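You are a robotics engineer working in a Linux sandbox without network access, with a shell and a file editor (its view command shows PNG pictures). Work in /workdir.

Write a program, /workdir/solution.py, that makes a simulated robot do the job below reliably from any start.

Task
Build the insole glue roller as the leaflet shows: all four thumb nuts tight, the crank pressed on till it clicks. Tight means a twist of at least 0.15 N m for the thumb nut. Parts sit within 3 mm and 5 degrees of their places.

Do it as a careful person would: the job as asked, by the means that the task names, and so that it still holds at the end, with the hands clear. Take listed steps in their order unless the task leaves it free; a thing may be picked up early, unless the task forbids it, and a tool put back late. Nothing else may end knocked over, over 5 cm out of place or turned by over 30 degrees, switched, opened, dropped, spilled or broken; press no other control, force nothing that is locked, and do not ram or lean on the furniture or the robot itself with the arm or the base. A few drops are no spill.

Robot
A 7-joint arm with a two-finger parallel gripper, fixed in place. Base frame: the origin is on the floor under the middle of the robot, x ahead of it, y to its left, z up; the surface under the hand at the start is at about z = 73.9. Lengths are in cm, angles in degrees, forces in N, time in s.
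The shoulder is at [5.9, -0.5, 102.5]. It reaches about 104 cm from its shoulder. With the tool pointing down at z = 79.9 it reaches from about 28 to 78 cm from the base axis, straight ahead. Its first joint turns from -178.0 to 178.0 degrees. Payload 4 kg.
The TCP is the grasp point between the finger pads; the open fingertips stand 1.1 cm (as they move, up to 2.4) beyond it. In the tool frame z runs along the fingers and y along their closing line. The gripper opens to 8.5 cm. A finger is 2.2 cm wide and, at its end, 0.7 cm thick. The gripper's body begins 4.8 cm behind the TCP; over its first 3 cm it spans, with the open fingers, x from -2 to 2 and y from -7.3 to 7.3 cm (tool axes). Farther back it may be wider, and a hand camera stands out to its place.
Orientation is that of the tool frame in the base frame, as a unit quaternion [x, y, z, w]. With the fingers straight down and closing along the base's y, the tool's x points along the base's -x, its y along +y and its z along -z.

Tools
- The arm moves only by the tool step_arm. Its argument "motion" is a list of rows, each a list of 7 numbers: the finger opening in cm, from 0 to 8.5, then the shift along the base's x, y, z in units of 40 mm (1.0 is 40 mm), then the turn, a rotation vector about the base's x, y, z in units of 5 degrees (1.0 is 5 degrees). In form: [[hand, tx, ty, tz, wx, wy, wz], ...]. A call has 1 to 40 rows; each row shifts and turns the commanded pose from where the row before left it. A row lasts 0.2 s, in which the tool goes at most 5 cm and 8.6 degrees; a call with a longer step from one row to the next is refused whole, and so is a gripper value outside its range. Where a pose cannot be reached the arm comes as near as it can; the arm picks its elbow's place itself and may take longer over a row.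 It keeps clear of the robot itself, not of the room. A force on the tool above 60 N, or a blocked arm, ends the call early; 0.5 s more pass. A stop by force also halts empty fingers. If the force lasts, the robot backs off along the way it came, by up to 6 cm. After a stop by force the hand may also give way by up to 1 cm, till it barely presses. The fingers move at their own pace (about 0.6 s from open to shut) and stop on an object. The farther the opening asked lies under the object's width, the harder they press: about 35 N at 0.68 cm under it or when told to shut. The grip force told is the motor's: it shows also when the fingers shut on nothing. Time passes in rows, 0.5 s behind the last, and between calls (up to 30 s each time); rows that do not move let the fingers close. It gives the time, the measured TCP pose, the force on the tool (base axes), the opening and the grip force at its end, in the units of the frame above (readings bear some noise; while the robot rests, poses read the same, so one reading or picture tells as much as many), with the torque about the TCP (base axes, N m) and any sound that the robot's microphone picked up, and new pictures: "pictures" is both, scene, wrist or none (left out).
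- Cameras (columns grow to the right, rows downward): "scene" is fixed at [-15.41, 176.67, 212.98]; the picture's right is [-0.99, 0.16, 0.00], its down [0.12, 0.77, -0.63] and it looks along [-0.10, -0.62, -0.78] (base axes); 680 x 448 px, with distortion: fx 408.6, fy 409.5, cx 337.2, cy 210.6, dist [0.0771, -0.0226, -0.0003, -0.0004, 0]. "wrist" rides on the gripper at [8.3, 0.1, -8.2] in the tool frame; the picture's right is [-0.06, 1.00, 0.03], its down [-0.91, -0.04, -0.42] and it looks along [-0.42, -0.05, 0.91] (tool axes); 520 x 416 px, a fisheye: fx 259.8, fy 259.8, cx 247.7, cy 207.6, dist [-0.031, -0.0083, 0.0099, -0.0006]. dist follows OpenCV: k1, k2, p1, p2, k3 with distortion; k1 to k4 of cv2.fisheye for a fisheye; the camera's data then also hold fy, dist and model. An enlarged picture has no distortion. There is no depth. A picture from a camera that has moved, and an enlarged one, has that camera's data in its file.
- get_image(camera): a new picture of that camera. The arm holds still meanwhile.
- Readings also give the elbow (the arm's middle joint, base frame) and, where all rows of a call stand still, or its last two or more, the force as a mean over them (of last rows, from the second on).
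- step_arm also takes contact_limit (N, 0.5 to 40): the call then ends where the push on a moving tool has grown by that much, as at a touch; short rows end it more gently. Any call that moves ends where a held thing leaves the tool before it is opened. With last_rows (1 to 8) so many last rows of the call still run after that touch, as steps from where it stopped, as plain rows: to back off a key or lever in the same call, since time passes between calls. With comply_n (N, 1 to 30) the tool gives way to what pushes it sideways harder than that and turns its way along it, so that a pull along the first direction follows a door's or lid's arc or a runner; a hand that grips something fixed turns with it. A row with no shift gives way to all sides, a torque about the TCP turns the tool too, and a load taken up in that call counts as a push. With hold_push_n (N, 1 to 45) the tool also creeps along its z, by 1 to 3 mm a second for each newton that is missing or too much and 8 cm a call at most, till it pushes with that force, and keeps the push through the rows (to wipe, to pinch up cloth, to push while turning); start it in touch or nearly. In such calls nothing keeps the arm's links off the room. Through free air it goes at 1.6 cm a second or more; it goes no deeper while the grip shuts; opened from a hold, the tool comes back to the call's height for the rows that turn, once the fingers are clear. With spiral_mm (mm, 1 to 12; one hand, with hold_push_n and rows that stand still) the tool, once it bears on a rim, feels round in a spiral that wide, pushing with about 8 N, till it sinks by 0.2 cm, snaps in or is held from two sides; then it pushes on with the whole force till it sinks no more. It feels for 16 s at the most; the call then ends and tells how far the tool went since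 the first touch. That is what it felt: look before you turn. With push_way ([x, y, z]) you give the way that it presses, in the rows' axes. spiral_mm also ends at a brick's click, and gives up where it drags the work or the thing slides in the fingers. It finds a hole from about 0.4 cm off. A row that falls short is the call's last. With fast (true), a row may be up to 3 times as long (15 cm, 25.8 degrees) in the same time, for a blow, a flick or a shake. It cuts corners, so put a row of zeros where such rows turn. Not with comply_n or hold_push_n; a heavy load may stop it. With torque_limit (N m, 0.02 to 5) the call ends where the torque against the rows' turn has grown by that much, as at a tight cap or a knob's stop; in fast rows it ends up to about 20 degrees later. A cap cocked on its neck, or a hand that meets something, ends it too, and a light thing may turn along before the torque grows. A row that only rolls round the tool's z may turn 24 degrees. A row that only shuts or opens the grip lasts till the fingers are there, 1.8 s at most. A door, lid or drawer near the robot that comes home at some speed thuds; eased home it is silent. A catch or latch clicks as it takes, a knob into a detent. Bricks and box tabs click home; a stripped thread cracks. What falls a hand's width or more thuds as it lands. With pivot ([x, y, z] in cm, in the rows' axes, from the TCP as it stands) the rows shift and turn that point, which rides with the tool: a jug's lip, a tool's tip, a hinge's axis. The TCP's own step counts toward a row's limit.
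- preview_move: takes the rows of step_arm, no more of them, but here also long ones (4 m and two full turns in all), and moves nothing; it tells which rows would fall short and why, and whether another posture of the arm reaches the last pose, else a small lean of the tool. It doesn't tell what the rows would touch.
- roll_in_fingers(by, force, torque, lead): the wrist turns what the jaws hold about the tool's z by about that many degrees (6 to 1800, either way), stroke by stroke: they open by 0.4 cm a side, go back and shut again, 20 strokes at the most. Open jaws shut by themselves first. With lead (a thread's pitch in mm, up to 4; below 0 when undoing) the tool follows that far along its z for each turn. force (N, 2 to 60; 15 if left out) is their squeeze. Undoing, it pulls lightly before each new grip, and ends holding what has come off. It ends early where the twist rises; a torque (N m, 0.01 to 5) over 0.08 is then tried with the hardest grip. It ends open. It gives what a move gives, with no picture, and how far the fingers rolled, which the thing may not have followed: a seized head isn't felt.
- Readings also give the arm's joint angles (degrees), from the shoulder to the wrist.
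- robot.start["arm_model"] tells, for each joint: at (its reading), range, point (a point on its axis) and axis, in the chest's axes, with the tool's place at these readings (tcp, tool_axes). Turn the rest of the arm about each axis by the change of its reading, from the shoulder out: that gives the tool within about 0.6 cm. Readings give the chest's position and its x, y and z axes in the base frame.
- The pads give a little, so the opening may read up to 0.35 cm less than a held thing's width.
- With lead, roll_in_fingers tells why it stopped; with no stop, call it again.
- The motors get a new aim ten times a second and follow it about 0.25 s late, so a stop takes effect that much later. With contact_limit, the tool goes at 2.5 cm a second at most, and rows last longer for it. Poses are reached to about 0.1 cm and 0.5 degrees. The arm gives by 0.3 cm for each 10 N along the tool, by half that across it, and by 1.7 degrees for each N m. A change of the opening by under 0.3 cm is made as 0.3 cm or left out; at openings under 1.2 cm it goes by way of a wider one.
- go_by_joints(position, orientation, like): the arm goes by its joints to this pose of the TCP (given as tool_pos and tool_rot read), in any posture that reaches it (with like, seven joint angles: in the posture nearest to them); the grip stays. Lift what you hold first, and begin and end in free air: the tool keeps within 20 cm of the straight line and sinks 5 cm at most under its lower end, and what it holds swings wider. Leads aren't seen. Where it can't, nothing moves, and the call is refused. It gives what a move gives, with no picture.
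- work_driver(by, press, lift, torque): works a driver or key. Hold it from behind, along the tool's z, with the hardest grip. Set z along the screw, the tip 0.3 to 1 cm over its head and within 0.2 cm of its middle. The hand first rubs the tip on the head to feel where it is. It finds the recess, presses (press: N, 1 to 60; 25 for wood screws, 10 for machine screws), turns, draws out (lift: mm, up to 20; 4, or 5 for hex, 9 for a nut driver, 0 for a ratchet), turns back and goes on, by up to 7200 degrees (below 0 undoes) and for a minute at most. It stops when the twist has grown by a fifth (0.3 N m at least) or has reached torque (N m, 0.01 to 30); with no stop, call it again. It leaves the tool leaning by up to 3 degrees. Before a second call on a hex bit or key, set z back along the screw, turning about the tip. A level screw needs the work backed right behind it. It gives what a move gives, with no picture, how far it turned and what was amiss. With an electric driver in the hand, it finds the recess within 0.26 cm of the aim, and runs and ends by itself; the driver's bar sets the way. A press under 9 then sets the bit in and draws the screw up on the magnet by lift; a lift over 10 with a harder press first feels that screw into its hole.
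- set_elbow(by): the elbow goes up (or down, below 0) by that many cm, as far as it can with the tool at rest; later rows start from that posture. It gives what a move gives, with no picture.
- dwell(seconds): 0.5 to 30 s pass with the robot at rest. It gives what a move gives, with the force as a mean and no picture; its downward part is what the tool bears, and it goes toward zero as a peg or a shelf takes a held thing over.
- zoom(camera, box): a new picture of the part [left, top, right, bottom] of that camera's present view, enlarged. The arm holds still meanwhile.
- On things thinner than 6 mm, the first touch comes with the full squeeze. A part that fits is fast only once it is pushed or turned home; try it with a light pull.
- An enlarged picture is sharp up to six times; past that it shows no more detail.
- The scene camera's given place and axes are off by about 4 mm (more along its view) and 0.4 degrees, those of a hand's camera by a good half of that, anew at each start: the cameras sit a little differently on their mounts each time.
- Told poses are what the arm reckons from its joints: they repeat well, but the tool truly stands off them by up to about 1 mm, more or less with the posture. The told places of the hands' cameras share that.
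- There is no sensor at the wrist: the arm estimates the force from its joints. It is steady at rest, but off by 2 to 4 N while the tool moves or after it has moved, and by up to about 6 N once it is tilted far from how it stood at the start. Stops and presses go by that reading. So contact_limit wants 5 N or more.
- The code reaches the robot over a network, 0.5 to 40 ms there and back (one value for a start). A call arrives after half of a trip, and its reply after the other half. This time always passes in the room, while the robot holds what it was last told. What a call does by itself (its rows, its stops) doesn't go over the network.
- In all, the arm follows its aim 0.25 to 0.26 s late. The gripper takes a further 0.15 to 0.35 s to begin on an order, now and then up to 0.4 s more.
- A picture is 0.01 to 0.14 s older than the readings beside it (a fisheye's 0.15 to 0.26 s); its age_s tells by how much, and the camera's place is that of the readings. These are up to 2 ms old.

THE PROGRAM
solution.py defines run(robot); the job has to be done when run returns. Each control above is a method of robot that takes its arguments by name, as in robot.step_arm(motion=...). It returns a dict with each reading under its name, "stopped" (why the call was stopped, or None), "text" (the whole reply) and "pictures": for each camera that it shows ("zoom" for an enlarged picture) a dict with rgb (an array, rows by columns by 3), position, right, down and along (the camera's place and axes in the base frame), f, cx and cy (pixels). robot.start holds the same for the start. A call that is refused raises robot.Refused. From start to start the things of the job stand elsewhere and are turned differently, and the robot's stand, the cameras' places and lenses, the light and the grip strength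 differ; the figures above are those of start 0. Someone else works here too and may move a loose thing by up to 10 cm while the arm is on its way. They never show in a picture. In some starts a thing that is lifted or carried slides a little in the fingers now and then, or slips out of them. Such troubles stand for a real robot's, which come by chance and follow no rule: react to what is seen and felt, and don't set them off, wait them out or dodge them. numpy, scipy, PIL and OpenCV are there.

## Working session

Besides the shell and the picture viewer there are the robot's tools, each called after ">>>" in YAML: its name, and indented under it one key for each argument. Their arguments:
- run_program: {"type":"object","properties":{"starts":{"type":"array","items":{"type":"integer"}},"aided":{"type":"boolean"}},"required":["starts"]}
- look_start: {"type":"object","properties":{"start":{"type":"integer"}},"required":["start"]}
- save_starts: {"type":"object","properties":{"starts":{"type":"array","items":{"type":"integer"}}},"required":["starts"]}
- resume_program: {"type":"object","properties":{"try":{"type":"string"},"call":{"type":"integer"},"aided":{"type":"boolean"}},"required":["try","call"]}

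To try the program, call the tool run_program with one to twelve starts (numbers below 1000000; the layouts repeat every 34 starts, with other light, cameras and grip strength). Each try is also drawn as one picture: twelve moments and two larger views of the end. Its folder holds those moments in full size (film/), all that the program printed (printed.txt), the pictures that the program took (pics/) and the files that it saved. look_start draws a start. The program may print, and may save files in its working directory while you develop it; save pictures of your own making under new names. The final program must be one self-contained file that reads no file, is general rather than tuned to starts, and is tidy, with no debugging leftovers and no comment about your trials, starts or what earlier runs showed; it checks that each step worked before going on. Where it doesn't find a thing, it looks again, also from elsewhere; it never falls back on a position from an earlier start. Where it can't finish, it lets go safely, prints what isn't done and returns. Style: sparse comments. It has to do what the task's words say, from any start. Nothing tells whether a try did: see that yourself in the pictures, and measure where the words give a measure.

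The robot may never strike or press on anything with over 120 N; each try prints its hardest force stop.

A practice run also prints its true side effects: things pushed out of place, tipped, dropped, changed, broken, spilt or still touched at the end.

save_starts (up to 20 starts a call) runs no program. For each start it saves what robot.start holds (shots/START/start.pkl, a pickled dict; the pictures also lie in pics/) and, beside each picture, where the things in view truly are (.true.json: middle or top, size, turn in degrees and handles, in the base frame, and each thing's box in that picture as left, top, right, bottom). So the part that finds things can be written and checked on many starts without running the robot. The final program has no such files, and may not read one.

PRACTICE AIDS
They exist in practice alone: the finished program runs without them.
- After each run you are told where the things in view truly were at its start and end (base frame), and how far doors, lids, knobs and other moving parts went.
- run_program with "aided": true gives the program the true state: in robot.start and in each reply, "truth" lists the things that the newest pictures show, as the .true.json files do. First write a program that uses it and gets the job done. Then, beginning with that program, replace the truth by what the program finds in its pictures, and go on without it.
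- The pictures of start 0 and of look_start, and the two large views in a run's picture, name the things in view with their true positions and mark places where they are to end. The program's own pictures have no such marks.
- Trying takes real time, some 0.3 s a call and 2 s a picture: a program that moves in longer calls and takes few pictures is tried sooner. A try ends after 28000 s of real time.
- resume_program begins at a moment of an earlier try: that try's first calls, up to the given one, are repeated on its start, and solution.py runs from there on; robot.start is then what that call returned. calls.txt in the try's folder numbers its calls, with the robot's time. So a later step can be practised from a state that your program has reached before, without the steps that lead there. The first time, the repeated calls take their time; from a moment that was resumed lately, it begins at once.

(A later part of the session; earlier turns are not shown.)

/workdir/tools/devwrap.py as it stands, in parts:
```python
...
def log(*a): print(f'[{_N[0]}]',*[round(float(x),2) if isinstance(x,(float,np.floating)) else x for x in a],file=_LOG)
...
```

```bash
cd /workdir && cat src/50_arm.py src/55_plan.py
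```

```text
# ---------------------------------------------------------------- the arm

class Trouble(Exception):
    """A step did not work out."""


class Stuck(Trouble):
    """There is no next step."""


def lean_and_yaw(pose):
    lean = unit(np.cross(-Z, pose[:3, 2])) * angle(-Z, pose[:3, 2])
    return lean, bearing((turn(-lean) @ pose)[:3, 0])


def eased(steps):
    """Fractions of a move that starts and ends softly and goes no faster than in so many steps."""
    count = int(np.ceil(steps)) + 2
    pace = np.minimum(np.minimum(np.arange(1, count + 1), np.arange(count, 0, -1)), 3)
    return np.cumsum(pace) / pace.sum()


def between(start, goal, fractions):
    way, spin = goal[:3, 3] - start[:3, 3], turn_between(start, goal)
    return [shift(t * way) @ turn(t * spin, start[:3, 3]) @ start for t in fractions]


def line(start, goal, pace):
    """A straight path at up to pace cm a row."""
    steps = max(norm(goal[:3, 3] - start[:3, 3]) / pace, norm(turn_between(start, goal)) / 8)
    return between(start, goal, eased(steps)) if steps > 1e-3 else [goal]


def camera_pose(data):
    pose = shift(data["position"])
    pose[:3, :3] = Rotation.from_matrix(np.c_[data["right"], data["down"], data["along"]]).as_matrix()
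    return pose


class Arm:
    """Moves the hand to absolute poses and takes pictures with its camera."""

    def __init__(self, robot):
        self.robot, self.reading, self.heard = robot, robot.start, ""
        self.aim = self.pose
        self.grip = min(OPEN, self.opening)
        self.lens = robot.start["pictures"]["wrist"]
        self.told_mount = inv(self.pose) @ camera_pose(self.lens)
        self.mount = self.told_mount
        model = robot.start["arm_model"]
        joints = np.array(model["point"])
        self.shoulder = robot.start["chest position"] + np.r_[joints[0, :2], joints[1, 2]]
        self.upper, self.fore, self.hand = norm(np.diff([*joints[1::2], model["tcp"]], axis=0), axis=1)

    @property
    def pose(self):
        pose = shift(self.reading["tool_pos"])
        pose[:3, :3] = Rotation.from_quat(self.reading["tool_rot"]).as_matrix()
        return pose

    @property
    def opening(self):
        return self.reading["opening"]

    @property
    def force(self):
        return np.array(self.reading["force"])

    @property
    def clicked(self):
        return "snap" in self.heard or "click" in self.heard

    def call(self, control, **arguments):
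        reply = getattr(self.robot, control)(**arguments)
        if "tool_pos" in reply:
            self.reading = reply
        self.heard += str(reply.get("heard", ""))
        return reply

    def azimuth(self, point):
        return bearing(point - self.shoulder)

    def wrist(self, pose):
        return apply(pose, -self.hand * Z)

    def reaches(self, pose, spare=0.8):
        out = self.wrist(pose) - self.shoulder
        span = norm(out)
        if not 26 < span < self.upper + self.fore - spare or norm(out[:2]) < 20:
            return False
        bend = np.degrees(np.arccos(min(1, (span ** 2 + self.fore ** 2 - self.upper ** 2) / (2 * span * self.fore))))
        return angle(out, pose[:3, 2]) - 0.7 * bend < 113

    def leaned(self, pose, pivot=0.0):
        """The pose, leaned about a point on the tool's axis as far as it takes to bring the wrist in reach."""
        for _ in range(80):
            out = self.wrist(pose) - self.shoulder
            if norm(out) < self.upper + self.fore - 0.5:
                break
            pose = turn(0.5 * unit(np.cross(pose[:3, 2], out)), apply(pose, pivot * Z)) @ pose
        return pose

    def twist(self, pose):
        """About how far the last joint stands from the middle of its range in this pose."""
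        here = self.reading["joint angles"][6] - lean_and_yaw(self.aim)[1] + self.azimuth(self.wrist(self.aim))
        return wrap(here + lean_and_yaw(pose)[1] - self.azimuth(self.wrist(pose)))

    def rows(self, poses):
        return [np.r_[self.grip, (b[:3, 3] - a[:3, 3]) / 4, turn_between(a, b) / 5].tolist()
                for a, b in zip(poses, poses[1:])]

    def can_follow(self, poses):
        few = [self.leaned(pose) for pose in poses[::-1][::len(poses) // 40 + 1][::-1]]
        return "every row is in reach" in self.call("preview_move", motion=self.rows([self.aim] + few))["text"]

    def follow(self, poses, **options):
        """Goes through the poses, one a row. Returns why it stopped early, or None."""
        steps = [self.aim]
        for pose in map(self.leaned, poses):
            count = 1 + int(max(norm(pose[:3, 3] - steps[-1][:3, 3]) / 4.9, norm(turn_between(steps[-1], pose)) / 8.5))
            steps += between(steps[-1], pose, np.arange(1, count + 1) / count)
        for first in range(0, len(steps) - 1, 40):
            aim = steps[first:first + 41][-1]
            reply = self.call("step_arm", motion=self.rows(steps[first:first + 41]), **options)
            short = "out of reach" in reply["text"] or norm(self.pose[:3, 3] - aim[:3, 3]) > 2 + norm(self.force) / 12
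            self.aim = self.pose if reply["stopped"] or short else aim
            if reply["stopped"] or short:
                return reply["stopped"] or "the pose is out of reach"
        return None

    def swing(self, start, goal, pace, laps):
        """A path round the robot that turns the hand the way its last joint allows."""
        ends = []
        for pose in start, goal:
            lean, yaw = lean_and_yaw(pose)
            out = pose[:3, 3] - self.shoulder
            ends.append(np.r_[norm(out[:2]), bearing(out), out[2], yaw, apply(turn(-bearing(out) * Z), lean)])
        a, b = ends
        b[3] += 360 * round(laps + (a[3] + self.twist(goal) - self.twist(start) + b[1] - a[1] - b[3]) / 360)
        length = norm([b[0] - a[0], np.radians(b[1] - a[1]) * max(a[0], b[0]), b[2] - a[2]])
        spin = abs(b[3] - a[3]) + norm(b[4:] - a[4:]) + abs(b[1] - a[1]) * np.radians(max(norm(a[4:]), norm(b[4:])))
        states = [a + t * (b - a) for t in eased(max(length / pace, spin / 8.3))]
        return [shift(self.shoulder + s[0] * heading(s[1]) + s[2] * Z) @ turn(apply(turn(s[1] * Z), s[4:]))
                @ turn(s[3] * Z) @ DOWN for s in states]

    def go(self, poses, **options):
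        stop = self.follow(poses, **options)
        if stop:
            raise Trouble(stop)

    def move(self, goal, pace=3.0, rest=0):
        self.go(line(self.aim, goal, pace) + [goal] * rest)

    def feel(self, path, limit=8):
        """Follows a straight path till it meets something. The force reading drifts, so an early stop is tried again."""
        def left(pose):
            return norm(path[-1][:3, 3] - pose[:3, 3])

        stopped_at = np.inf
        while self.follow(path, contact_limit=limit):
            if left(self.pose) < 0.55 or left(self.pose) > stopped_at - 0.3:
                return True
            stopped_at = left(self.pose)
            onward = [pose for pose in path if left(pose) < stopped_at - 0.5]
            path = line(self.aim, onward[0], 0.16) + onward[1:]
        return False

    def lower(self, goal, via=None, slow=0.5, beyond=0.0, limit=8):
        """Goes down to goal, or a little beyond, the last part slowly. Tells whether it has met something."""
        path = [self.aim] if via is None else line(self.aim, via, 0.5)
        end = shift(-beyond * Z) @ goal
        near = between(end, path[-1], [min(1, (slow + max(beyond, 0)) / (path[-1][2, 3] - end[2, 3]))])[0]
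        return self.feel(path + line(path[-1], near, 0.5) + line(near, end, 0.16), limit)

    def touch_height(self):
        """After a stop by contact the hand rests this little above what it has met."""
        return self.call("dwell", seconds=0.5)["tool_pos"][2] - 0.1

    def settle(self):
        """In free air the aim follows the pose reached, so that no drift builds up; a little is only friction."""
        drifted = norm(self.aim[:3, 3] - self.pose[:3, 3]) > 0.25 or norm(turn_between(self.pose, self.aim)) > 1.2
        self.aim = between(self.aim, self.pose, [1 if drifted else 0.3])[0]

    @property
    def contorted(self):
        return abs(self.reading["joint angles"][2]) > 100

    def straighten(self):
        """Takes the same pose in the plain posture, with the elbow up."""
        like = [self.azimuth(self.wrist(self.pose)), 30, 0, 80, 0, 60, self.twist(self.pose)]
        with suppress(self.robot.Refused):
            self.call("go_by_joints", position=self.reading["tool_pos"], orientation=self.reading["tool_rot"],
                      like=[float(value) for value in like])
            self.aim = self.pose

    def set_grip(self, opening, rows=3):
        self.grip = float(np.clip(opening, 0, OPEN))
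        self.follow([self.aim] * rows)

    def grasp(self, opening):
        """Shuts the fingers till they stand still; on a soft part they rebound for a while."""
        for _ in range(5):
            before = self.opening
            self.set_grip(opening, 4)
            if abs(self.opening - before) < 0.07:
                return

    def roll(self, by, torque):
        """Turns a nut between the fingers. Tells whether the twist has risen to torque."""
        reply = self.call("roll_in_fingers", by=by, force=15, torque=torque, lead=float(np.sign(by)) * PITCH_MM)
        self.aim, self.grip = self.pose, min(OPEN, self.opening)
        log('  rolled', reply.get('fingers rolled'), reply.get('strokes'), reply['stopped'], self.opening)
        return "rose to the torque" in (reply["stopped"] or "")

    def picture(self, data):
        tool = camera_pose(data) @ inv(self.told_mount)
        return Picture(np.asarray(data["rgb"]), tool @ self.mount, data["f"], (data["cx"], data["cy"]),
                       data.get("dist"), [(gripper_shape(round(self.opening, 1)), tool)])

    def enlarge(self, low, high):
        frame = np.clip([low, high], 0, self.lens["rgb"].shape[1::-1]).astype(int).ravel().tolist()
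        return self.picture(self.call("zoom", camera="wrist", box=frame)["pictures"]["zoom"])

    def look(self):
        """A wide picture without distortion."""
        centre = np.array([self.lens["cx"], self.lens["cy"]])
        return self.enlarge(centre - 0.66 * self.lens["f"], centre + 0.66 * self.lens["f"])

    def zoom(self, points, border=12):
        """An enlarged picture that holds the points, as far as they are in view."""
        view = self.picture(self.lens)
        view.pose = self.pose @ self.mount
        pixels = np.clip(view.project(points), view.centre - 0.7 * view.f, view.centre + 0.7 * view.f)
        middle, half = (pixels.max(0) + pixels.min(0)) / 2, np.maximum(np.ptp(pixels, axis=0) / 2 + border, 44)
        return self.enlarge(middle - half, middle + half)


# ---------------------------------------------------------------- planning

Stop = namedtuple("Stop", "cost tool target gap drop")
Plan = namedtuple("Plan", "cost grip pick place")
NOWHERE = Stop(np.inf, None, None, 0, 0)
AWKWARD = 8.5
RAKE = 1.3


def poised(tool):
    """Where the hand stands just before it slips its fingers over a part."""
    return shift(2 * unit(Z - tool[2, 1] * tool[:3, 1])) @ tool


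class Planner:
    """Chooses grips with which the hand is in reach and clear both where it takes a part and where it leaves it."""

    def __init__(self, arm, bench):
        self.arm, self.bench, self.failed = arm, bench, []

    @contextmanager
    def trying(self, tool):
        """A pose that leads to trouble stays noted as failed."""
        self.failed.append(tool)
        yield
        self.failed.pop()

    def over_table(self, tool, opening):
        return apply(tool, hand_shape(round(min(opening, OPEN), 1)).hull)[:, 2].min() - self.bench.table

    def room(self, tool, opening, obstacles, draw=0 * X):
        """The hand's least clearance when it comes straight down, and then in against draw, to this pose."""
        hand = hand_shape(round(min(opening, OPEN), 1))
        if self.over_table(tool, opening) < 0.18 or self.bench.overhang(apply(tool, hand.hull)).any():
            return -1.0
        tall = obstacles[obstacles[:, 2] > self.arm.wrist(tool)[2] - 8]
        forearm = spaced(self.arm.wrist(tool), self.arm.shoulder, 5)[:6]
        if len(tall) and norm(tall[:, None] - forearm, axis=2).min() < 7.5:
            return -1.0
        way = [self.arm.leaned(shift(draw + up * Z) @ poised(tool)) for up in range(0, 13 if draw.any() else 3, 2)]
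        return clearance(obstacles, [(hand, pose) for pose in [tool, shift(draw) @ tool][:1 + draw.any()] + way], 1.5)

    def postures(self, kind, grip, targets):
        """The tool poses in reach, handiest first, for targets that are given with a pose and a way to come free."""
        found = []
        for target, pose, way in targets:
            for tool in pose @ np.array(kind.symmetries) @ grip.pose:
                if tool[2, 2] > -0.45 or abs(tool[2, 1]) > 0.8:
                    continue
                if self.arm.reaches(tool) and self.arm.reaches(shift(way) @ tool, 0.5):
                    twist = abs(self.arm.twist(tool))
                    cost = angle(tool[:3, 2], -Z) / 30 + twist / 400 + max(0, twist - 135) / 20
                    cost += abs(norm(self.arm.wrist(tool) - self.arm.shoulder) - 52) / 60
                    cost += 2 * sum(norm((tool - other)[:3] * (1, 1, 1, 0.1)) < 0.6 for other in self.failed)
                    found.append((cost, tool, target))
        return sorted(found, key=lambda f: f[0])

    def pick(self, kind, grip, obstacles, least, limit):
        best, targets = NOWHERE, [(thing, thing.pose, thing.draw if thing.hung else 3 * Z) for thing in obstacles]
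        for cost, tool, thing in self.postures(kind, grip, targets):
            for gap, extra in (0.6, 0), (0.3, 0.6):
                if cost + extra < min(best.cost, limit):
                    room = self.room(tool, grip.width + 2 * gap, obstacles[thing], thing.draw)
                    total = cost + extra + 2 * (1.5 - room) + 20 * max(0, 0.25 - room)
                    shut = [(gripper_shape(grip.width), tool)]
                    if room > least and total < best.cost and clearance(obstacles[thing], shut) > min(room, 0.2) - 0.01:
                        best = Stop(total, tool, thing, gap, 0)
        return best

    def seat(self, kind, grip, obstacles, limit=np.inf, like=None):
        """Where the hand cannot go all the way, it lets the part slide the last bit. A soft sleeve that is held
        aslant tends to catch on its post."""
        best, draw = NOWHERE, kind.draw * self.bench.base.pose[:3, 0]
        targets = [(seat, self.bench.base.pose @ seat, draw if kind.draw else max(1.5, kind.way_in(seat) + 0.4) * Z)
                   for seat in self.bench.open_seats(kind)]
        for cost, tool, seat in self.postures(kind, grip, targets):
            if like and (seat is not like.target or abs(tool[:3, 1] @ like.tool[:3, 1] - 1) > 0.02):
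                continue
            cost += AWKWARD * (kind is sleeve and angle(tool[:3, 2], -Z) > 25)
            for drop in (0, 0.3, 0.6, 0.9, 1.2) if kind.slides else (0,):
                if cost + 2 * drop < min(best.cost, limit):
                    room = self.room(shift(drop * Z) @ tool, grip.width + 0.5, obstacles, draw)
                    total = cost + 2 * drop + max(0, 1 - room)
                    if room > (-0.08 if like and drop >= like.drop else 0.08) and total < best.cost:
                        best = Stop(total, tool, seat, 0.25, drop)
        return best

    def free_spots(self, kind, near):
        """Roomy places on the bare table, within easy reach."""
        (spots, inset), around = self.bench.sure_ground(), kind.shape.radius + 3
        handy = np.abs(norm((spots - self.arm.shoulder)[:, :2], axis=1) - 51) < 15
        bare = cKDTree(self.bench.ground).query_ball_point(spots, around, return_length=True) / (np.pi * around ** 2)
        room = cKDTree(self.bench.points()[:, :2]).query(spots[:, :2])[0] - kind.shape.radius
        merit = np.minimum(room, 7) + 6 * bare + 0.7 * inset - norm(spots - near, axis=1) / 15
        chosen = []
        for k in np.argsort(-merit):
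            if handy[k] and room[k] > 0.5 and len(chosen) < 4 and all(norm(spots[k] - spot) > 10 for spot in chosen):
                chosen.append(spots[k])
        return [(spot, self.bench.obstacles(spot)) for spot in chosen]

    def park(self, kind, grip, spots, rest, limit=np.inf, spins=range(0, 360, 30)):
        """Where the fingers stand out under the part, it is let go just above the table."""
        best = NOWHERE
        for rank, (spot, obstacles) in enumerate(spots):
            poses = [shift(spot) @ turn(spin * Z) @ rest for spin in (spins[:1] if kind.round_in(rest) else spins)]
            for cost, tool, pose in self.postures(kind, grip, [(pose, pose, 3 * Z) for pose in poses])[:30]:
                drop = max(0, 0.2 - self.over_table(tool, grip.width))
                cost += 0.5 * rank + 6 * drop
                if drop < 0.75 and cost < min(best.cost, limit):
                    room = self.room(shift(drop * Z) @ tool, grip.width + 1, obstacles)
                    if room > 0.5 and cost + 1.5 - room < best.cost:
                        best = Stop(cost + 1.5 - room, tool, pose, 0.5, drop)
        return best

    def transfer(self, things, least, place):
        """The best plan for one of the things; least is the room that the hand needs where it takes it."""
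        kind, best = things[0].kind, Plan(np.inf, None, None, None)
        obstacles = {thing: self.bench.obstacles(thing.centre, thing) for thing in things}
        for grip in sorted(kind.grips, key=lambda g: g.cost):
            if grip.cost > best.cost - 0.5:
                break
            pick = self.pick(kind, grip, obstacles, least, best.cost - grip.cost)
            if pick is not NOWHERE and kind.fits_hand(grip):
                stop = place(kind, grip, limit=best.cost - grip.cost - pick.cost)
                if grip.cost + pick.cost + stop.cost < best.cost:
                    best = Plan(grip.cost + pick.cost + stop.cost, grip, pick, stop)
        return best if best.grip else None

    def to_seat(self, things):
        return self.transfer(things, 0.25, partial(self.seat, obstacles=self.bench.obstacles(self.bench.base.centre)))

    def next_move(self, things):
        """Onto a seat; where that is awkward, first to a place or a face on the table from which it is easier."""
        kind, best = things[0].kind, self.to_seat(things)
        if best and best.cost < AWKWARD:
            return best
        least, limit = (0.25, best.cost - 3) if best else (-0.1, np.inf)
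        spots, relays = self.free_spots(kind, things[0].centre), []
        parks = [partial(self.park, spots=spots, rest=rest) for rest in kind.rests]
        for park in parks:
            plan = self.transfer(things, least, park)
            then = plan and self.to_seat([Thing(kind, plan.place.target, self.bench.table)])
            if then and then.cost < limit:
                return plan
            if plan and not best:
                relays.append((plan, park))
        for (plan, park), spin in itertools.product(relays, range(0, 360, 60)):
            stop = park(kind, plan.grip, spins=[spin])
            if stop is not NOWHERE:
                parked = [Thing(kind, stop.target, self.bench.table)]
                if self.to_seat(parked) or (park is not parks[0] and self.transfer(parked, 0.25, parks[0])):
                    return plan._replace(place=stop)
        return relays[0][0] if relays else best

    def make_room(self, thing):
        """A plan that moves the nearest loose neighbour of a hemmed-in thing aside, or None."""
        points = apply(thing.pose, thing.kind.shape.skin)
        gaps = {other: clearance(points, other.bodies, 6) for other in self.bench.things
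                if other is not thing and other.kind.seats and not other.kind.stored_at}
        for other in sorted((other for other in gaps if gaps[other] < 5), key=gaps.get):
            spots = self.free_spots(other.kind, other.centre)
            plan = self.transfer([other], -0.1, partial(self.park, spots=spots, rest=other.kind.rests[0]))
            if plan:
                return plan
        return None

    def shove(self, thing):
        """Two poses between which the fingertips push a thing that cannot be gripped toward open table, or None."""
        bench, reach, found = self.bench, fingertip(RAKE), []
        others, everything = bench.obstacles(thing.centre, thing), bench.obstacles(thing.centre)
        inward = (self.arm.shoulder - thing.centre) * (X + Y)
        for course, yaw, tilt in itertools.product(range(0, 360, 15), range(0, 360, 90), (0, -25, 25)):
            way = heading(course)
            tip = thing.centre + way * (((thing.hull - thing.centre) @ way).min() - 2.2)
            tip[2] = max(thing.hull[:, 2].min(), bench.table)
            start = self.arm.leaned(hand_pose(tip + 1.5 * Z, course + yaw, tilt) @ shift(-reach * Z), reach)
            start = shift((tip[2] - bench.table + 0.4 - self.over_table(start, RAKE)) * Z) @ start
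            rooms = (self.room(shift(along * way) @ start, RAKE, others if along else everything) for along in (0, 3, 6))
            if norm((bench.ground - thing.centre - 9 * way)[:, :2], axis=1).min() < 2 and all(r > 0.15 for r in rooms):
                free = clearance(others, [(thing.kind.shape, shift(5 * way) @ thing.pose)]) - abs(tilt) / 50
                found.append((free + way @ unit(inward) * max(0, norm(inward) - 60) / 6, start, shift(6 * way) @ start))
        return max(found, key=lambda f: f[0])[1:] if found else None
```

```bash
cd /workdir && cat src/60_eyes.py src/45_bench.py
```

```text
# ---------------------------------------------------------------- looking about

class Scout:
    """Carries the camera over the table and keeps the bench up to date."""

    def __init__(self, robot):
        self.arm, self.bench = Arm(robot), Bench(TABLE_ABOUT)
        self.planner = Planner(self.arm, self.bench)
        self.load = self.grip = self.seen = self.origin = None
        self.bench.explored.add(np.vstack([circle(0 * Z, 30), circle(self.arm.aim[:3, 3], 8)]))

    def outline(self):
        """Points all over the hand and its load, in the tool's frame."""
        points = hand_shape(round(self.arm.grip, 1)).hull
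        return np.vstack([points, apply(inv(self.grip.pose), self.load.shape.skin)]) if self.load else points

    def raised(self, pose, height=OVER_POSTS):
        """The pose, raised till the hand and its load are at least so high above the table."""
        lowest = apply(self.arm.leaned(pose), self.outline())[:, 2].min()
        return shift(max(0, self.bench.table + height - lowest) * Z) @ pose

    def route(self, goal, laps=0):
        """A load is carried low, so that it cannot fall far, and rises only over what stands in the way."""
        arm, skyline, points = self.arm, self.bench.skyline(), self.outline()
        path = arm.swing(arm.aim, goal, 3, laps) if self.load else arm.swing(self.raised(arm.aim), goal, 4, laps)
        for pose, _ in itertools.product(path, range(2)):
            placed = apply(arm.leaned(pose), points)
            lift = (skyline(placed) + HEADROOM - placed[:, 2]).max()
            pose[2, 3] += lift if self.load else max(lift, 0)
        index = np.arange(len(path))
        heights = (np.array(path)[:, 2, 3] - 7 * np.abs(index - index[:, None])).max(1)
        path = [shift((z - pose[2, 3]) * Z) @ pose for z, pose in zip(heights, path)]
        lifted = shift((path[0] - arm.aim)[2, 3] * Z) @ arm.aim
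        return line(arm.aim, lifted, 2.5) + path + line(path[-1], goal, 3) + [goal] * 2

    def travel(self, goal, height=OVER_POSTS):
        """Goes to so high above goal, over the posts and the leaflet."""
        arm, goal = self.arm, self.raised(goal, height)
        if arm.contorted and not self.load:
            arm.follow(line(arm.aim, self.raised(arm.aim, OVER_LEAFLET), 3))
            arm.straighten()
        path = self.route(goal)
        if abs(arm.twist(goal)) > 140 and not arm.can_follow(path):
            other_way = self.route(goal, -np.sign(arm.twist(goal)))
            path = other_way if arm.can_follow(other_way) else path
        arm.go(path)
        arm.settle()

    def camera_at(self, eye, yaw, tilt):
        pose = hand_pose(eye, yaw, tilt) @ shift(-self.arm.mount[:3, 3])
        for _ in range(3):
            pose = shift(-self.bench.overhang(apply(pose, hand_shape(OPEN).hull))) @ pose
        return pose

    def station(self, azimuth, distance, height=42, tilt=18):
        """Puts the camera above a place on the table; a place near the robot is seen from a little farther out."""
        out = np.clip(distance, 47, 78)
        eye = self.arm.shoulder * (X + Y) + out * heading(azimuth) + (self.bench.table + height) * Z
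        self.arm.grip = OPEN
        self.travel(self.camera_at(eye, azimuth, tilt + 1.3 * (distance - out)))

    def polar(self, point):
        return self.arm.azimuth(point), norm((point - self.arm.shoulder)[:2])

    def find_base(self):
        first = self.arm.azimuth(self.arm.aim[:3, 3])
        for distance, swing in itertools.product((52, 66, 42), (0, 25, -25, 50, -50, 75, -75)):
            with suppress(Trouble):
                self.station(first + swing, distance)
            patch = Patch(self.arm.look(), self.bench.table, [])
            self.bench.explore(patch)
            if any(self.measure_base(thing.pose) for thing in patch.explain({base: [np.eye(4)]})):
                return
        raise Trouble("the base is not to be seen")

    def measure_base(self, pose):
        """Takes the camera's true mount from views round the base, and the table's height from a touch on it."""
        arm, bench = self.arm, self.bench
        azimuth, distance = self.polar(pose[:3, 3])
        self.station(azimuth, min(distance + 6, 70), 44, 24)
        wide, close = arm.look(), arm.zoom(apply(pose, BASE.hull), 20)
        pose = max((fit([close], BASE, pose @ turn(spin * Z, BASE.centre), (5, 5, 2, 0, 0, 20),
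                        reaches=(1.2, 0.9, 0.6, 0.4, 0.25, 0.15)) for spin in (0, 180)),
                   key=partial(close.support, BASE))
        bench.explore(Patch(wide, pose[2, 3], []))
        score, *sheet = find_leaflet(wide, pose[:3, 3], azimuth)
        bench.leaflet = [sheet] if score > 0.35 else []
        pictures = []
        for side in azimuth + np.array([135, 45, -45, -135]):
            self.travel(hand_pose(apply(pose, 24 * Z) + 2 * heading(side), side))
            pictures.append(arm.zoom(apply(pose, BASE.hull)))
        change, pose = calibrate(pictures, pose)
        if np.mean([picture.support(BASE, pose) for picture in pictures]) < 0.6:
            return False
        arm.mount, bench.table, arm.grip = arm.mount @ change, pose[2, 3], 0.0
        touch = min((pose @ hand_pose((PLATE + fingertip(0)) * Z, yaw) for yaw in (0, 180)),
                    key=lambda tool: abs(arm.twist(tool)))
        self.travel(touch)
        touched = arm.lower(touch, slow=1.6, beyond=2.0, limit=6)
        error = arm.touch_height() - touch[2, 3]
        arm.move(self.raised(touch))
        if not touched or abs(error) > 1.5:
            return False
        arm.mount, bench.table = shift(-error * Z) @ arm.mount, bench.table + error
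        bench.add(Thing(base, shift(error * Z) @ pose, bench.table))
        return True

    def relocate(self, thing):
        """Takes a close look at a thing and corrects its pose. Tells whether it is still about there."""
        kind, others = thing.kind, self.bench.bodies(thing.centre, 14, thing)
        picture = self.arm.zoom(thing.hull, 22)
        spins = np.outer([0] if kind.round_in(thing.pose) else (0, -3, 3, -6, 6, -10, 10), Z)
        coarse = picture.search(kind.shape, thing.pose, lattice(0.23, X, Y), spins, 0.35, others)[1]
        poses = [refine(picture, kind, start, others) for start in (thing.pose, coarse)]
        scores = [picture.support(kind.shape, pose, others, 0.15) for pose in poses]
        if max(scores) > SURE:
            before, thing.pose = thing.centre, poses[np.argmax(scores)]
            thing.checked &= norm(thing.centre - before) < 0.7
        return max(scores) > SURE

    def observe(self, fallen=()):
        """Checks the things in view and looks into what is unexplained. Tells whether anything has changed."""
        bench, picture = self.bench, self.arm.look()
        before = {thing: thing.centre for thing in bench.things}
        for thing in before:
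            shape, others = thing.kind.shape, bench.bodies(thing.centre, 14, thing) + bench.leaflet
            in_view = picture.shows(apply(thing.pose, shape.probes), others).mean() > 0.6
            if in_view and thing.kind.seats and angle(thing.centre - picture.eye, -Z) < 50:
                if picture.support(shape, thing.pose, others, 0.4) < 0.55 and not self.relocate(thing):
                    bench.things.remove(thing)
        for outline in bench.strangers(picture)[:14]:
            near = outline.mean(0)
            unexplained = picture.shows(outline + 0.6 * Z, bench.bodies(near, 14)).mean() > 0.3
            if unexplained and any(map(bench.missing, KINDS)):
                bench.identify(self.arm.zoom(outline, 20), near, [kind for kind in fallen if bench.missing(kind)])
        return len(before) != len(bench.things) or any(norm(t.centre - before.get(t, 0)) > 0.4 for t in bench.things)

    def examine(self, kind, near):
        """Looks at a place from several sides for a part in any attitude. Tells whether there is one."""
        arm, bench, views, pictures = self.arm, self.bench, [], []
        sides = arm.azimuth(near) + np.arange(-150, 151, 30)
        poses = [self.camera_at(near + 17 * heading(side) + 27 * Z, side, -13) for side in sides]
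        poses = [pose for pose in poses if arm.reaches(pose, -6)] or poses[:2] + poses[-2:]
        arm.grip = OPEN
        for pick in np.unique(np.rint(np.linspace(0, len(poses) - 1, 4)).astype(int)):
            with suppress(Trouble):
                self.travel(poses[pick])
            wide = arm.look()
            stain, unknown = bench.stain(wide, kind)
            places = wide.on_level(np.argwhere(shrunk(stain, 4))[:, ::-1], near[2])
            places = places[norm(places - near, axis=1) < kind.shape.radius + 5 + 0.4 * (near[2] - bench.table)]
            if len(places):
                views.append((wide, stain, unknown))
                pictures.append(arm.zoom(places, 15 + 3 * kind.shape.radius))
        if len(views) > 1:
            poses = swarm(views, kind.shape, near, bench.relief(bench.table, 1, 2))
            thing = likeliest(pictures, kind, poses, bench.table, bench.bodies(near, 16))
            log('  examined', kind.name, near, len(views), thing.centre, angle(thing.pose[:3, 2], Z), thing.score)
            if thing.score > SURE and stained_share(views, apply(thing.pose, kind.shape.probes)) > 0.45:
                bench.add(thing)
                return True
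        return False

    def survey(self, kinds, first=()):
        """Goes from one view of the table to the next, as long as a thing of these kinds is missing."""
        middle = self.arm.azimuth(self.bench.base.centre)
        places = [*map(self.polar, first)] + [(middle + swing, distance) for swing, distance in (
            (0, 46), (30, 46), (-33, 46), (-30, 68), (0, 68), (30, 68), (16, 38), (-16, 38), (-55, 38), (-52, 60),
            (-42, 78), (-16, 78), (16, 78), (52, 60), (60, 38))]
        for place in places:
            if any(map(self.bench.missing, kinds)):
                with suppress(Trouble):
                    self.station(*place)
                yield

    def take_stock(self):
        for _ in self.survey(KINDS):
            self.observe()
        for thing in self.bench.things:
            thing.checked = True

    def search(self, kind):
        """Looks for a lost part, which may lie on any face, on other things or on the base."""
        bench, tried = self.bench, []
        for _ in self.survey([kind], [self.arm.aim[:3, 3], bench.base.centre]):
            self.observe([kind])
            picture = bench.missing(kind) and self.arm.look()
            for outline in bench.blots(picture, bench.stain(picture, kind)[0])[:3] if picture else ():
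                ray = np.linspace(outline.mean(0), picture.eye, 26)
                near = ray[5 if any(map(bench.on_base, ray[:9])) else 1]
                if bench.missing(kind) and all(norm(near - other) > 5 for other in tried):
                    tried.append(near)
                    self.examine(kind, near)


HEADROOM, LEEWAY = 1.8, 5.0
OVER_PARTS, OVER_POSTS, OVER_LEAFLET = 8.0, POST_TOP + HEADROOM, 36.0


class Bench:
    """What is known of the table: loose things, the parts built onto the base, and bare ground."""

    def __init__(self, table):
        self.table, self.things, self.built, self.leaflet = table, [], [], []
        self.cells, self.explored, self.occupied = np.zeros((0, 2)), Area(), Area()

    def all(self, kind):
        return [thing for thing in self.things if thing.kind is kind]

    @property
    def base(self):
        return self.all(base)[0]

    @property
    def ground(self):
        return np.c_[self.cells, np.full(len(self.cells), self.table)]

    def sure_ground(self):
        """Bare spots, and how well they keep off the edges. The floor can look like the table, which is taken as
        sure only behind and beside the things on it."""
        beyond, front = self.occupied.beyond(self.ground), self.occupied.beyond(np.zeros((1, 3))).argmax()
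        depth, outside = -beyond[:, front], np.maximum(beyond.max(1), 0)
        sure = (depth > 1) & (outside < 14)
        return self.ground[sure], np.minimum(depth - outside / 2, 12)[sure]

    def open_seats(self, kind):
        return [seat for seat in kind.seats if not any(seat is taken for _, taken in self.built)]

    def missing(self, kind):
        return (len(self.open_seats(kind)) if kind.seats else 1) - len(self.all(kind))

    def add(self, thing):
        twins = [other for other in self.all(thing.kind) if norm(other.centre - thing.centre) < 1.2]
        self.things = [other for other in self.things if other not in twins] + [thing]
        self.explored.add(circle(thing.centre, 7))
        self.occupied.add(circle(thing.centre, 1))
        if self.missing(thing.kind) < 0:
            self.things.remove(min(self.all(thing.kind), key=lambda t: t.score))

    def bodies(self, near=0 * Z, within=np.inf, but=None):
        found = []
        for thing in self.things:
            if norm((thing.centre - near)[:2]) < within + thing.kind.shape.radius:
                found += thing.bodies[thing is but:]
                if thing.kind is base:
                    found += [(kind.shape, thing.pose @ seat) for kind, seat in self.built]
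        return found

    def leaflet_points(self):
        """Points all through the tent that the leaflet forms with its back."""
        found = [NO_POINTS]
        for shape, pose in self.leaflet:
            front = apply(pose, shape.centre - 0.6 * Y + lattice(1.5, *np.diag(shape.high - shape.centre + 1.8)[::2]))
            away = np.cross(Z, pose[:3, 0])
            back = front + 2 * np.outer((apply(pose, shape.high) - front) @ away, away)
            found += [sheet - drop * Z for sheet in (front, back) for drop in range(0, 33, 4)]
        points = np.vstack(found)
        return points[points[:, 2] > self.table]

    def points(self, but=None):
        return np.vstack([self.leaflet_points()] + [apply(pose, shape.skin) for shape, pose in self.bodies(but=but)])

    def obstacles(self, near, but=None):
        points = self.points(but)
        return points[norm((points - near)[:, :2], axis=1) < 14 + 3 * (points[:, 2] - self.table)]

    def relief(self, floor, grow, shrink=0):
        """A function that gives the height of what stands at points, with its outlines grown and then shrunk."""
        def cells(points):
            return tuple(np.clip(points[..., k] + 150, 0, 299).astype(int) for k in (0, 1))

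        heights, points = np.full((300, 300), floor), self.points()
        np.maximum.at(heights, cells(points), points[:, 2])
        heights = cv2.erode(cv2.dilate(heights, disc(grow)), disc(shrink))
        return lambda places: heights[cells(places)]

    def skyline(self):
        """The relief that the hand has to pass over. Loose parts may have been moved anywhere."""
        tops = [thing.hull[:, 2].max() for thing in self.things if thing.kind.seats and not thing.hung]
        unseen = OVER_PARTS if sum(map(self.missing, KINDS)) > 1 else 2
        return self.relief(max(tops + [self.table + unseen]), 3)

    def overhang(self, points):
        """The shift by which points stand out too far beyond the explored area, where there may be a wall."""
        beyond = self.explored.beyond(points).max(0) - LEEWAY
        return max(0, beyond.max()) * self.explored.sides[beyond.argmax()] * (X + Y)

    def on_base(self, point):
        local = apply(inv(self.base.pose), point)
        return (np.abs(local - BASE.centre) < BASE.high - BASE.centre + 1.5)[:2].all()

    def seat_under(self, thing):
        """The open seat on which a thing has come to sit, or None. A nut stops where its thread begins."""
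        for seat in self.open_seats(thing.kind):
            for off in inv(self.base.pose @ seat) @ thing.pose @ np.array(thing.kind.symmetries):
                if (norm(off[:2, 3]) < 0.35 and -0.4 < off[2, 3] < 0.4 + NUT_FREE * (thing.kind is nut)
                        and off[2, 2] > 0.98 and off[0, 0] > 0.98):
                    return seat
        return None

    def stain(self, picture, kind):
        """Masks of what has this kind's colour and belongs to no known thing, and of where that cannot be told."""
        patch = Patch(picture, self.table, self.leaflet, self.ground)
        alike, known = [other.shape for other in KINDS + (stand,) if kind.resembles(other)], np.zeros_like(patch.view)
        for shape, pose in sorted(self.bodies(picture.eye, 55), key=lambda body: body[1][2, 3]):
            known[picture.silhouette(shape, pose)] = shape in alike
        coloured, known = np.any([patch.colours[colour] for colour in kind.colours], 0), grown(known, 2)
        return grown(shrunk(coloured & patch.view & ~known, 2), 3), (coloured & known) | ~picture.unblocked

    def blots(self, picture, mask, weights=1.0):
        """The outlines on the table of the mask's sizeable pieces, largest first."""
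        per_cm = picture.f / (picture.eye[2] - self.table)
        labels = cv2.connectedComponents(shrunk(mask, int(0.4 * per_cm)).astype(np.uint8))[1]
        sizes = np.bincount(labels.ravel(), (weights * mask).ravel()) / per_cm ** 2
        outlines = [picture.on_level(np.argwhere(labels == k)[:, ::-1], self.table)
                    for k in np.argsort(-sizes) if k and sizes[k] > 0.7]
        return [outline for outline in outlines if angle(outline.mean(0) - picture.eye, -Z) < 42]

    def explore(self, patch):
        """Adds the bare table in a wide picture to the explored area, and returns its square centimetres."""
        picture = patch.picture
        inner = shrunk(patch.colours["bare"], int(picture.f / (picture.eye[2] - self.table))) & patch.view
        cells = picture.on_level(np.argwhere(inner)[::3, ::-1], self.table)[:, :2]
        cells = np.rint(cells[norm(cells - picture.eye[:2], axis=1) < 40])
        self.explored.add(cells)
        return cells

    def strangers(self, picture):
        """Notes the bare table in a wide picture and returns the outlines of what else lies there unexplained."""
        patch = Patch(picture, self.table, self.bodies(picture.eye, 45) + self.leaflet, self.ground)
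        self.cells = np.unique(np.vstack([self.cells, self.explore(patch)]), axis=0)
        return self.blots(picture, patch.view & ~patch.colours["bare"], 0.02 + ~grown(patch.colours["plain"], 2))

    def identify(self, picture, near, fallen):
        rests = {kind: [shift(kind.stored_at * Z)] for kind in KINDS if self.open_seats(kind) or self.missing(kind)}
        for kind in fallen:
            rests[kind] += kind.rests[not kind.stored_at:]
        corners = picture.on_level(picture.size * list(itertools.product((0, 1), repeat=2)), self.table)
        known = self.bodies(near, max(22, norm(corners - near, axis=1).max() + 3))
        for thing in Patch(picture, self.table, known + self.leaflet, self.ground).explain(rests):
            self.add(thing)
```

```bash
cd /workdir && ls runs | tail -30; for d in runs/027_* runs/026_* runs/025_* runs/023_* runs/022_*; do [ -f $d/log.txt ] && python - "$d" <<'E'
import sys,re
d=sys.argv[1]
last=None
n=0;lo=[]
lines=open(d+'/log.txt').read().split('\n')
for i,l in enumerate(lines):
    if ' direct ' in l or ' RELAY ' in l: last=l
    if 'inhand' in l:
        m=re.findall(r'\[([^\]]*)\]',l)
        try: s=max(float(x) for x in m[-1].split())
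        except Exception as e: continue
        n+=1
        if s<=0.45: lo.append((i,round(s,2),last[:50] if last else None))
if lo: print(d,n,lo)
E
done
```

```text
025_start1247
025_start1285
025_start480
025_start619
025_start730
025_start917
026_start1165
026_start1247
026_start1285
026_start2040
026_start2079
026_start2116
026_start2155
026_start2193
026_start2230
026_start2266
026_start2308
026_start2343
027_start1247
027_start2116
027_start2343
027_start2415
027_start2450
027_start2485
027_start2520
027_start2556
027_start2591
027_start2628
027_start2663
027_start2698
runs/027_start1247 14 [(61, 0.21, '[207] feed plate RELAY cost 10.4 10.86 2.29 w 0.18')]
runs/027_start2415 46 [(105, 0.26, '[342] buffer sleeve direct cost 1.63 2.94 0.7 w 1.')]
runs/027_start2556 48 [(22, 0.24, '[47] glue trough direct cost 0.0 0.49 0.64 w 5.8 t'), (23, 0.31, '[47] glue trough direct cost 0.0 0.49 0.64 w 5.8 t'), (178, 0.33, '[643] crank direct cost 0.17 0.63 1.35 w 2.2 tilt '), (179, 0.4, '[643] crank direct cost 0.17 0.63 1.35 w 2.2 tilt ')]
runs/027_start2663 42 [(82, 0.21, '[242] buffer sleeve direct cost 0.0 0.09 0.6 w 1.8'), (84, 0.2, '[242] buffer sleeve direct cost 0.0 0.09 0.6 w 1.8'), (136, 0.29, '[417] thumb nut direct cost 0.27 1.83 1.04 w 2.4 t')]
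runs/026_start2040 72 [(42, 0.42, '[129] bottom bearing RELAY cost 1.33 2.59 0.36 w 7')]
runs/026_start2079 98 [(92, 0.09, '[314] feed plate RELAY cost 9.7 1.22 2.34 w 0.18 t'), (99, 0.23, '[352] feed plate RELAY cost 10.4 2.72 2.25 w 0.18 '), (158, 0.14, '[632] feed plate RELAY cost 10.9 1.22 0.74 w 0.18 ')]
runs/026_start2155 68 [(14, 0.41, '[36] glue trough direct cost 0.0 0.31 0.65 w 5.8 t'), (15, 0.45, '[36] glue trough direct cost 0.0 0.31 0.65 w 5.8 t'), (17, 0.39, '[36] glue trough direct cost 0.0 0.31 0.65 w 5.8 t'), (66, 0.37, '[231] feed plate RELAY cost 6.83 2.4 0.19 w 0.18 t')]
runs/026_start2193 65 [(66, 0.4, '[227] feed plate RELAY cost 10.4 0.5 2.17 w 0.18 t')]
runs/026_start2308 78 [(77, 0.15, '[301] feed plate RELAY cost 6.97 2.01 0.44 w 0.18 ')]
runs/025_start1200 61 [(94, 0.24, '[283] buffer sleeve direct cost 0.0 0.03 0.72 w 1.')]
runs/025_start1247 29 [(97, 0.23, '[355] feed plate RELAY cost 6.7 2.5 0.05 w 0.18 ti')]
runs/025_start1285 73 [(223, 0.18, '[826] buffer sleeve RELAY cost 3.5 3.72 2.24 w 1.8')]
runs/023_start149 50 [(112, 0.26, '[350] buffer sleeve direct cost 0.27 0.62 1.14 w 1'), (113, 0.13, '[350] buffer sleeve direct cost 0.27 0.62 1.14 w 1')]
runs/022_start1 43 [(105, 0.29, '[317] buffer sleeve direct cost 1.63 2.88 0.74 w 1'), (107, 0.22, '[317] buffer sleeve direct cost 1.63 2.88 0.74 w 1'), (108, 0.15, '[317] buffer sleeve direct cost 1.63 2.88 0.74 w 1')]
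runs/022_start11 40 [(141, 0.21, '[382] thumb nut direct cost 0.27 1.86 1.06 w 2.4 t'), (156, 0.36, '[415] crank direct cost 0.17 0.46 1.43 w 2.2 tilt ')]
runs/022_start6 48 [(178, 0.24, '[530] thumb nut direct cost 0.27 2.8 1.03 w 2.4 ti'), (191, 0.42, '[559] crank direct cost 0.17 0.81 1.37 w 2.2 tilt ')]
```

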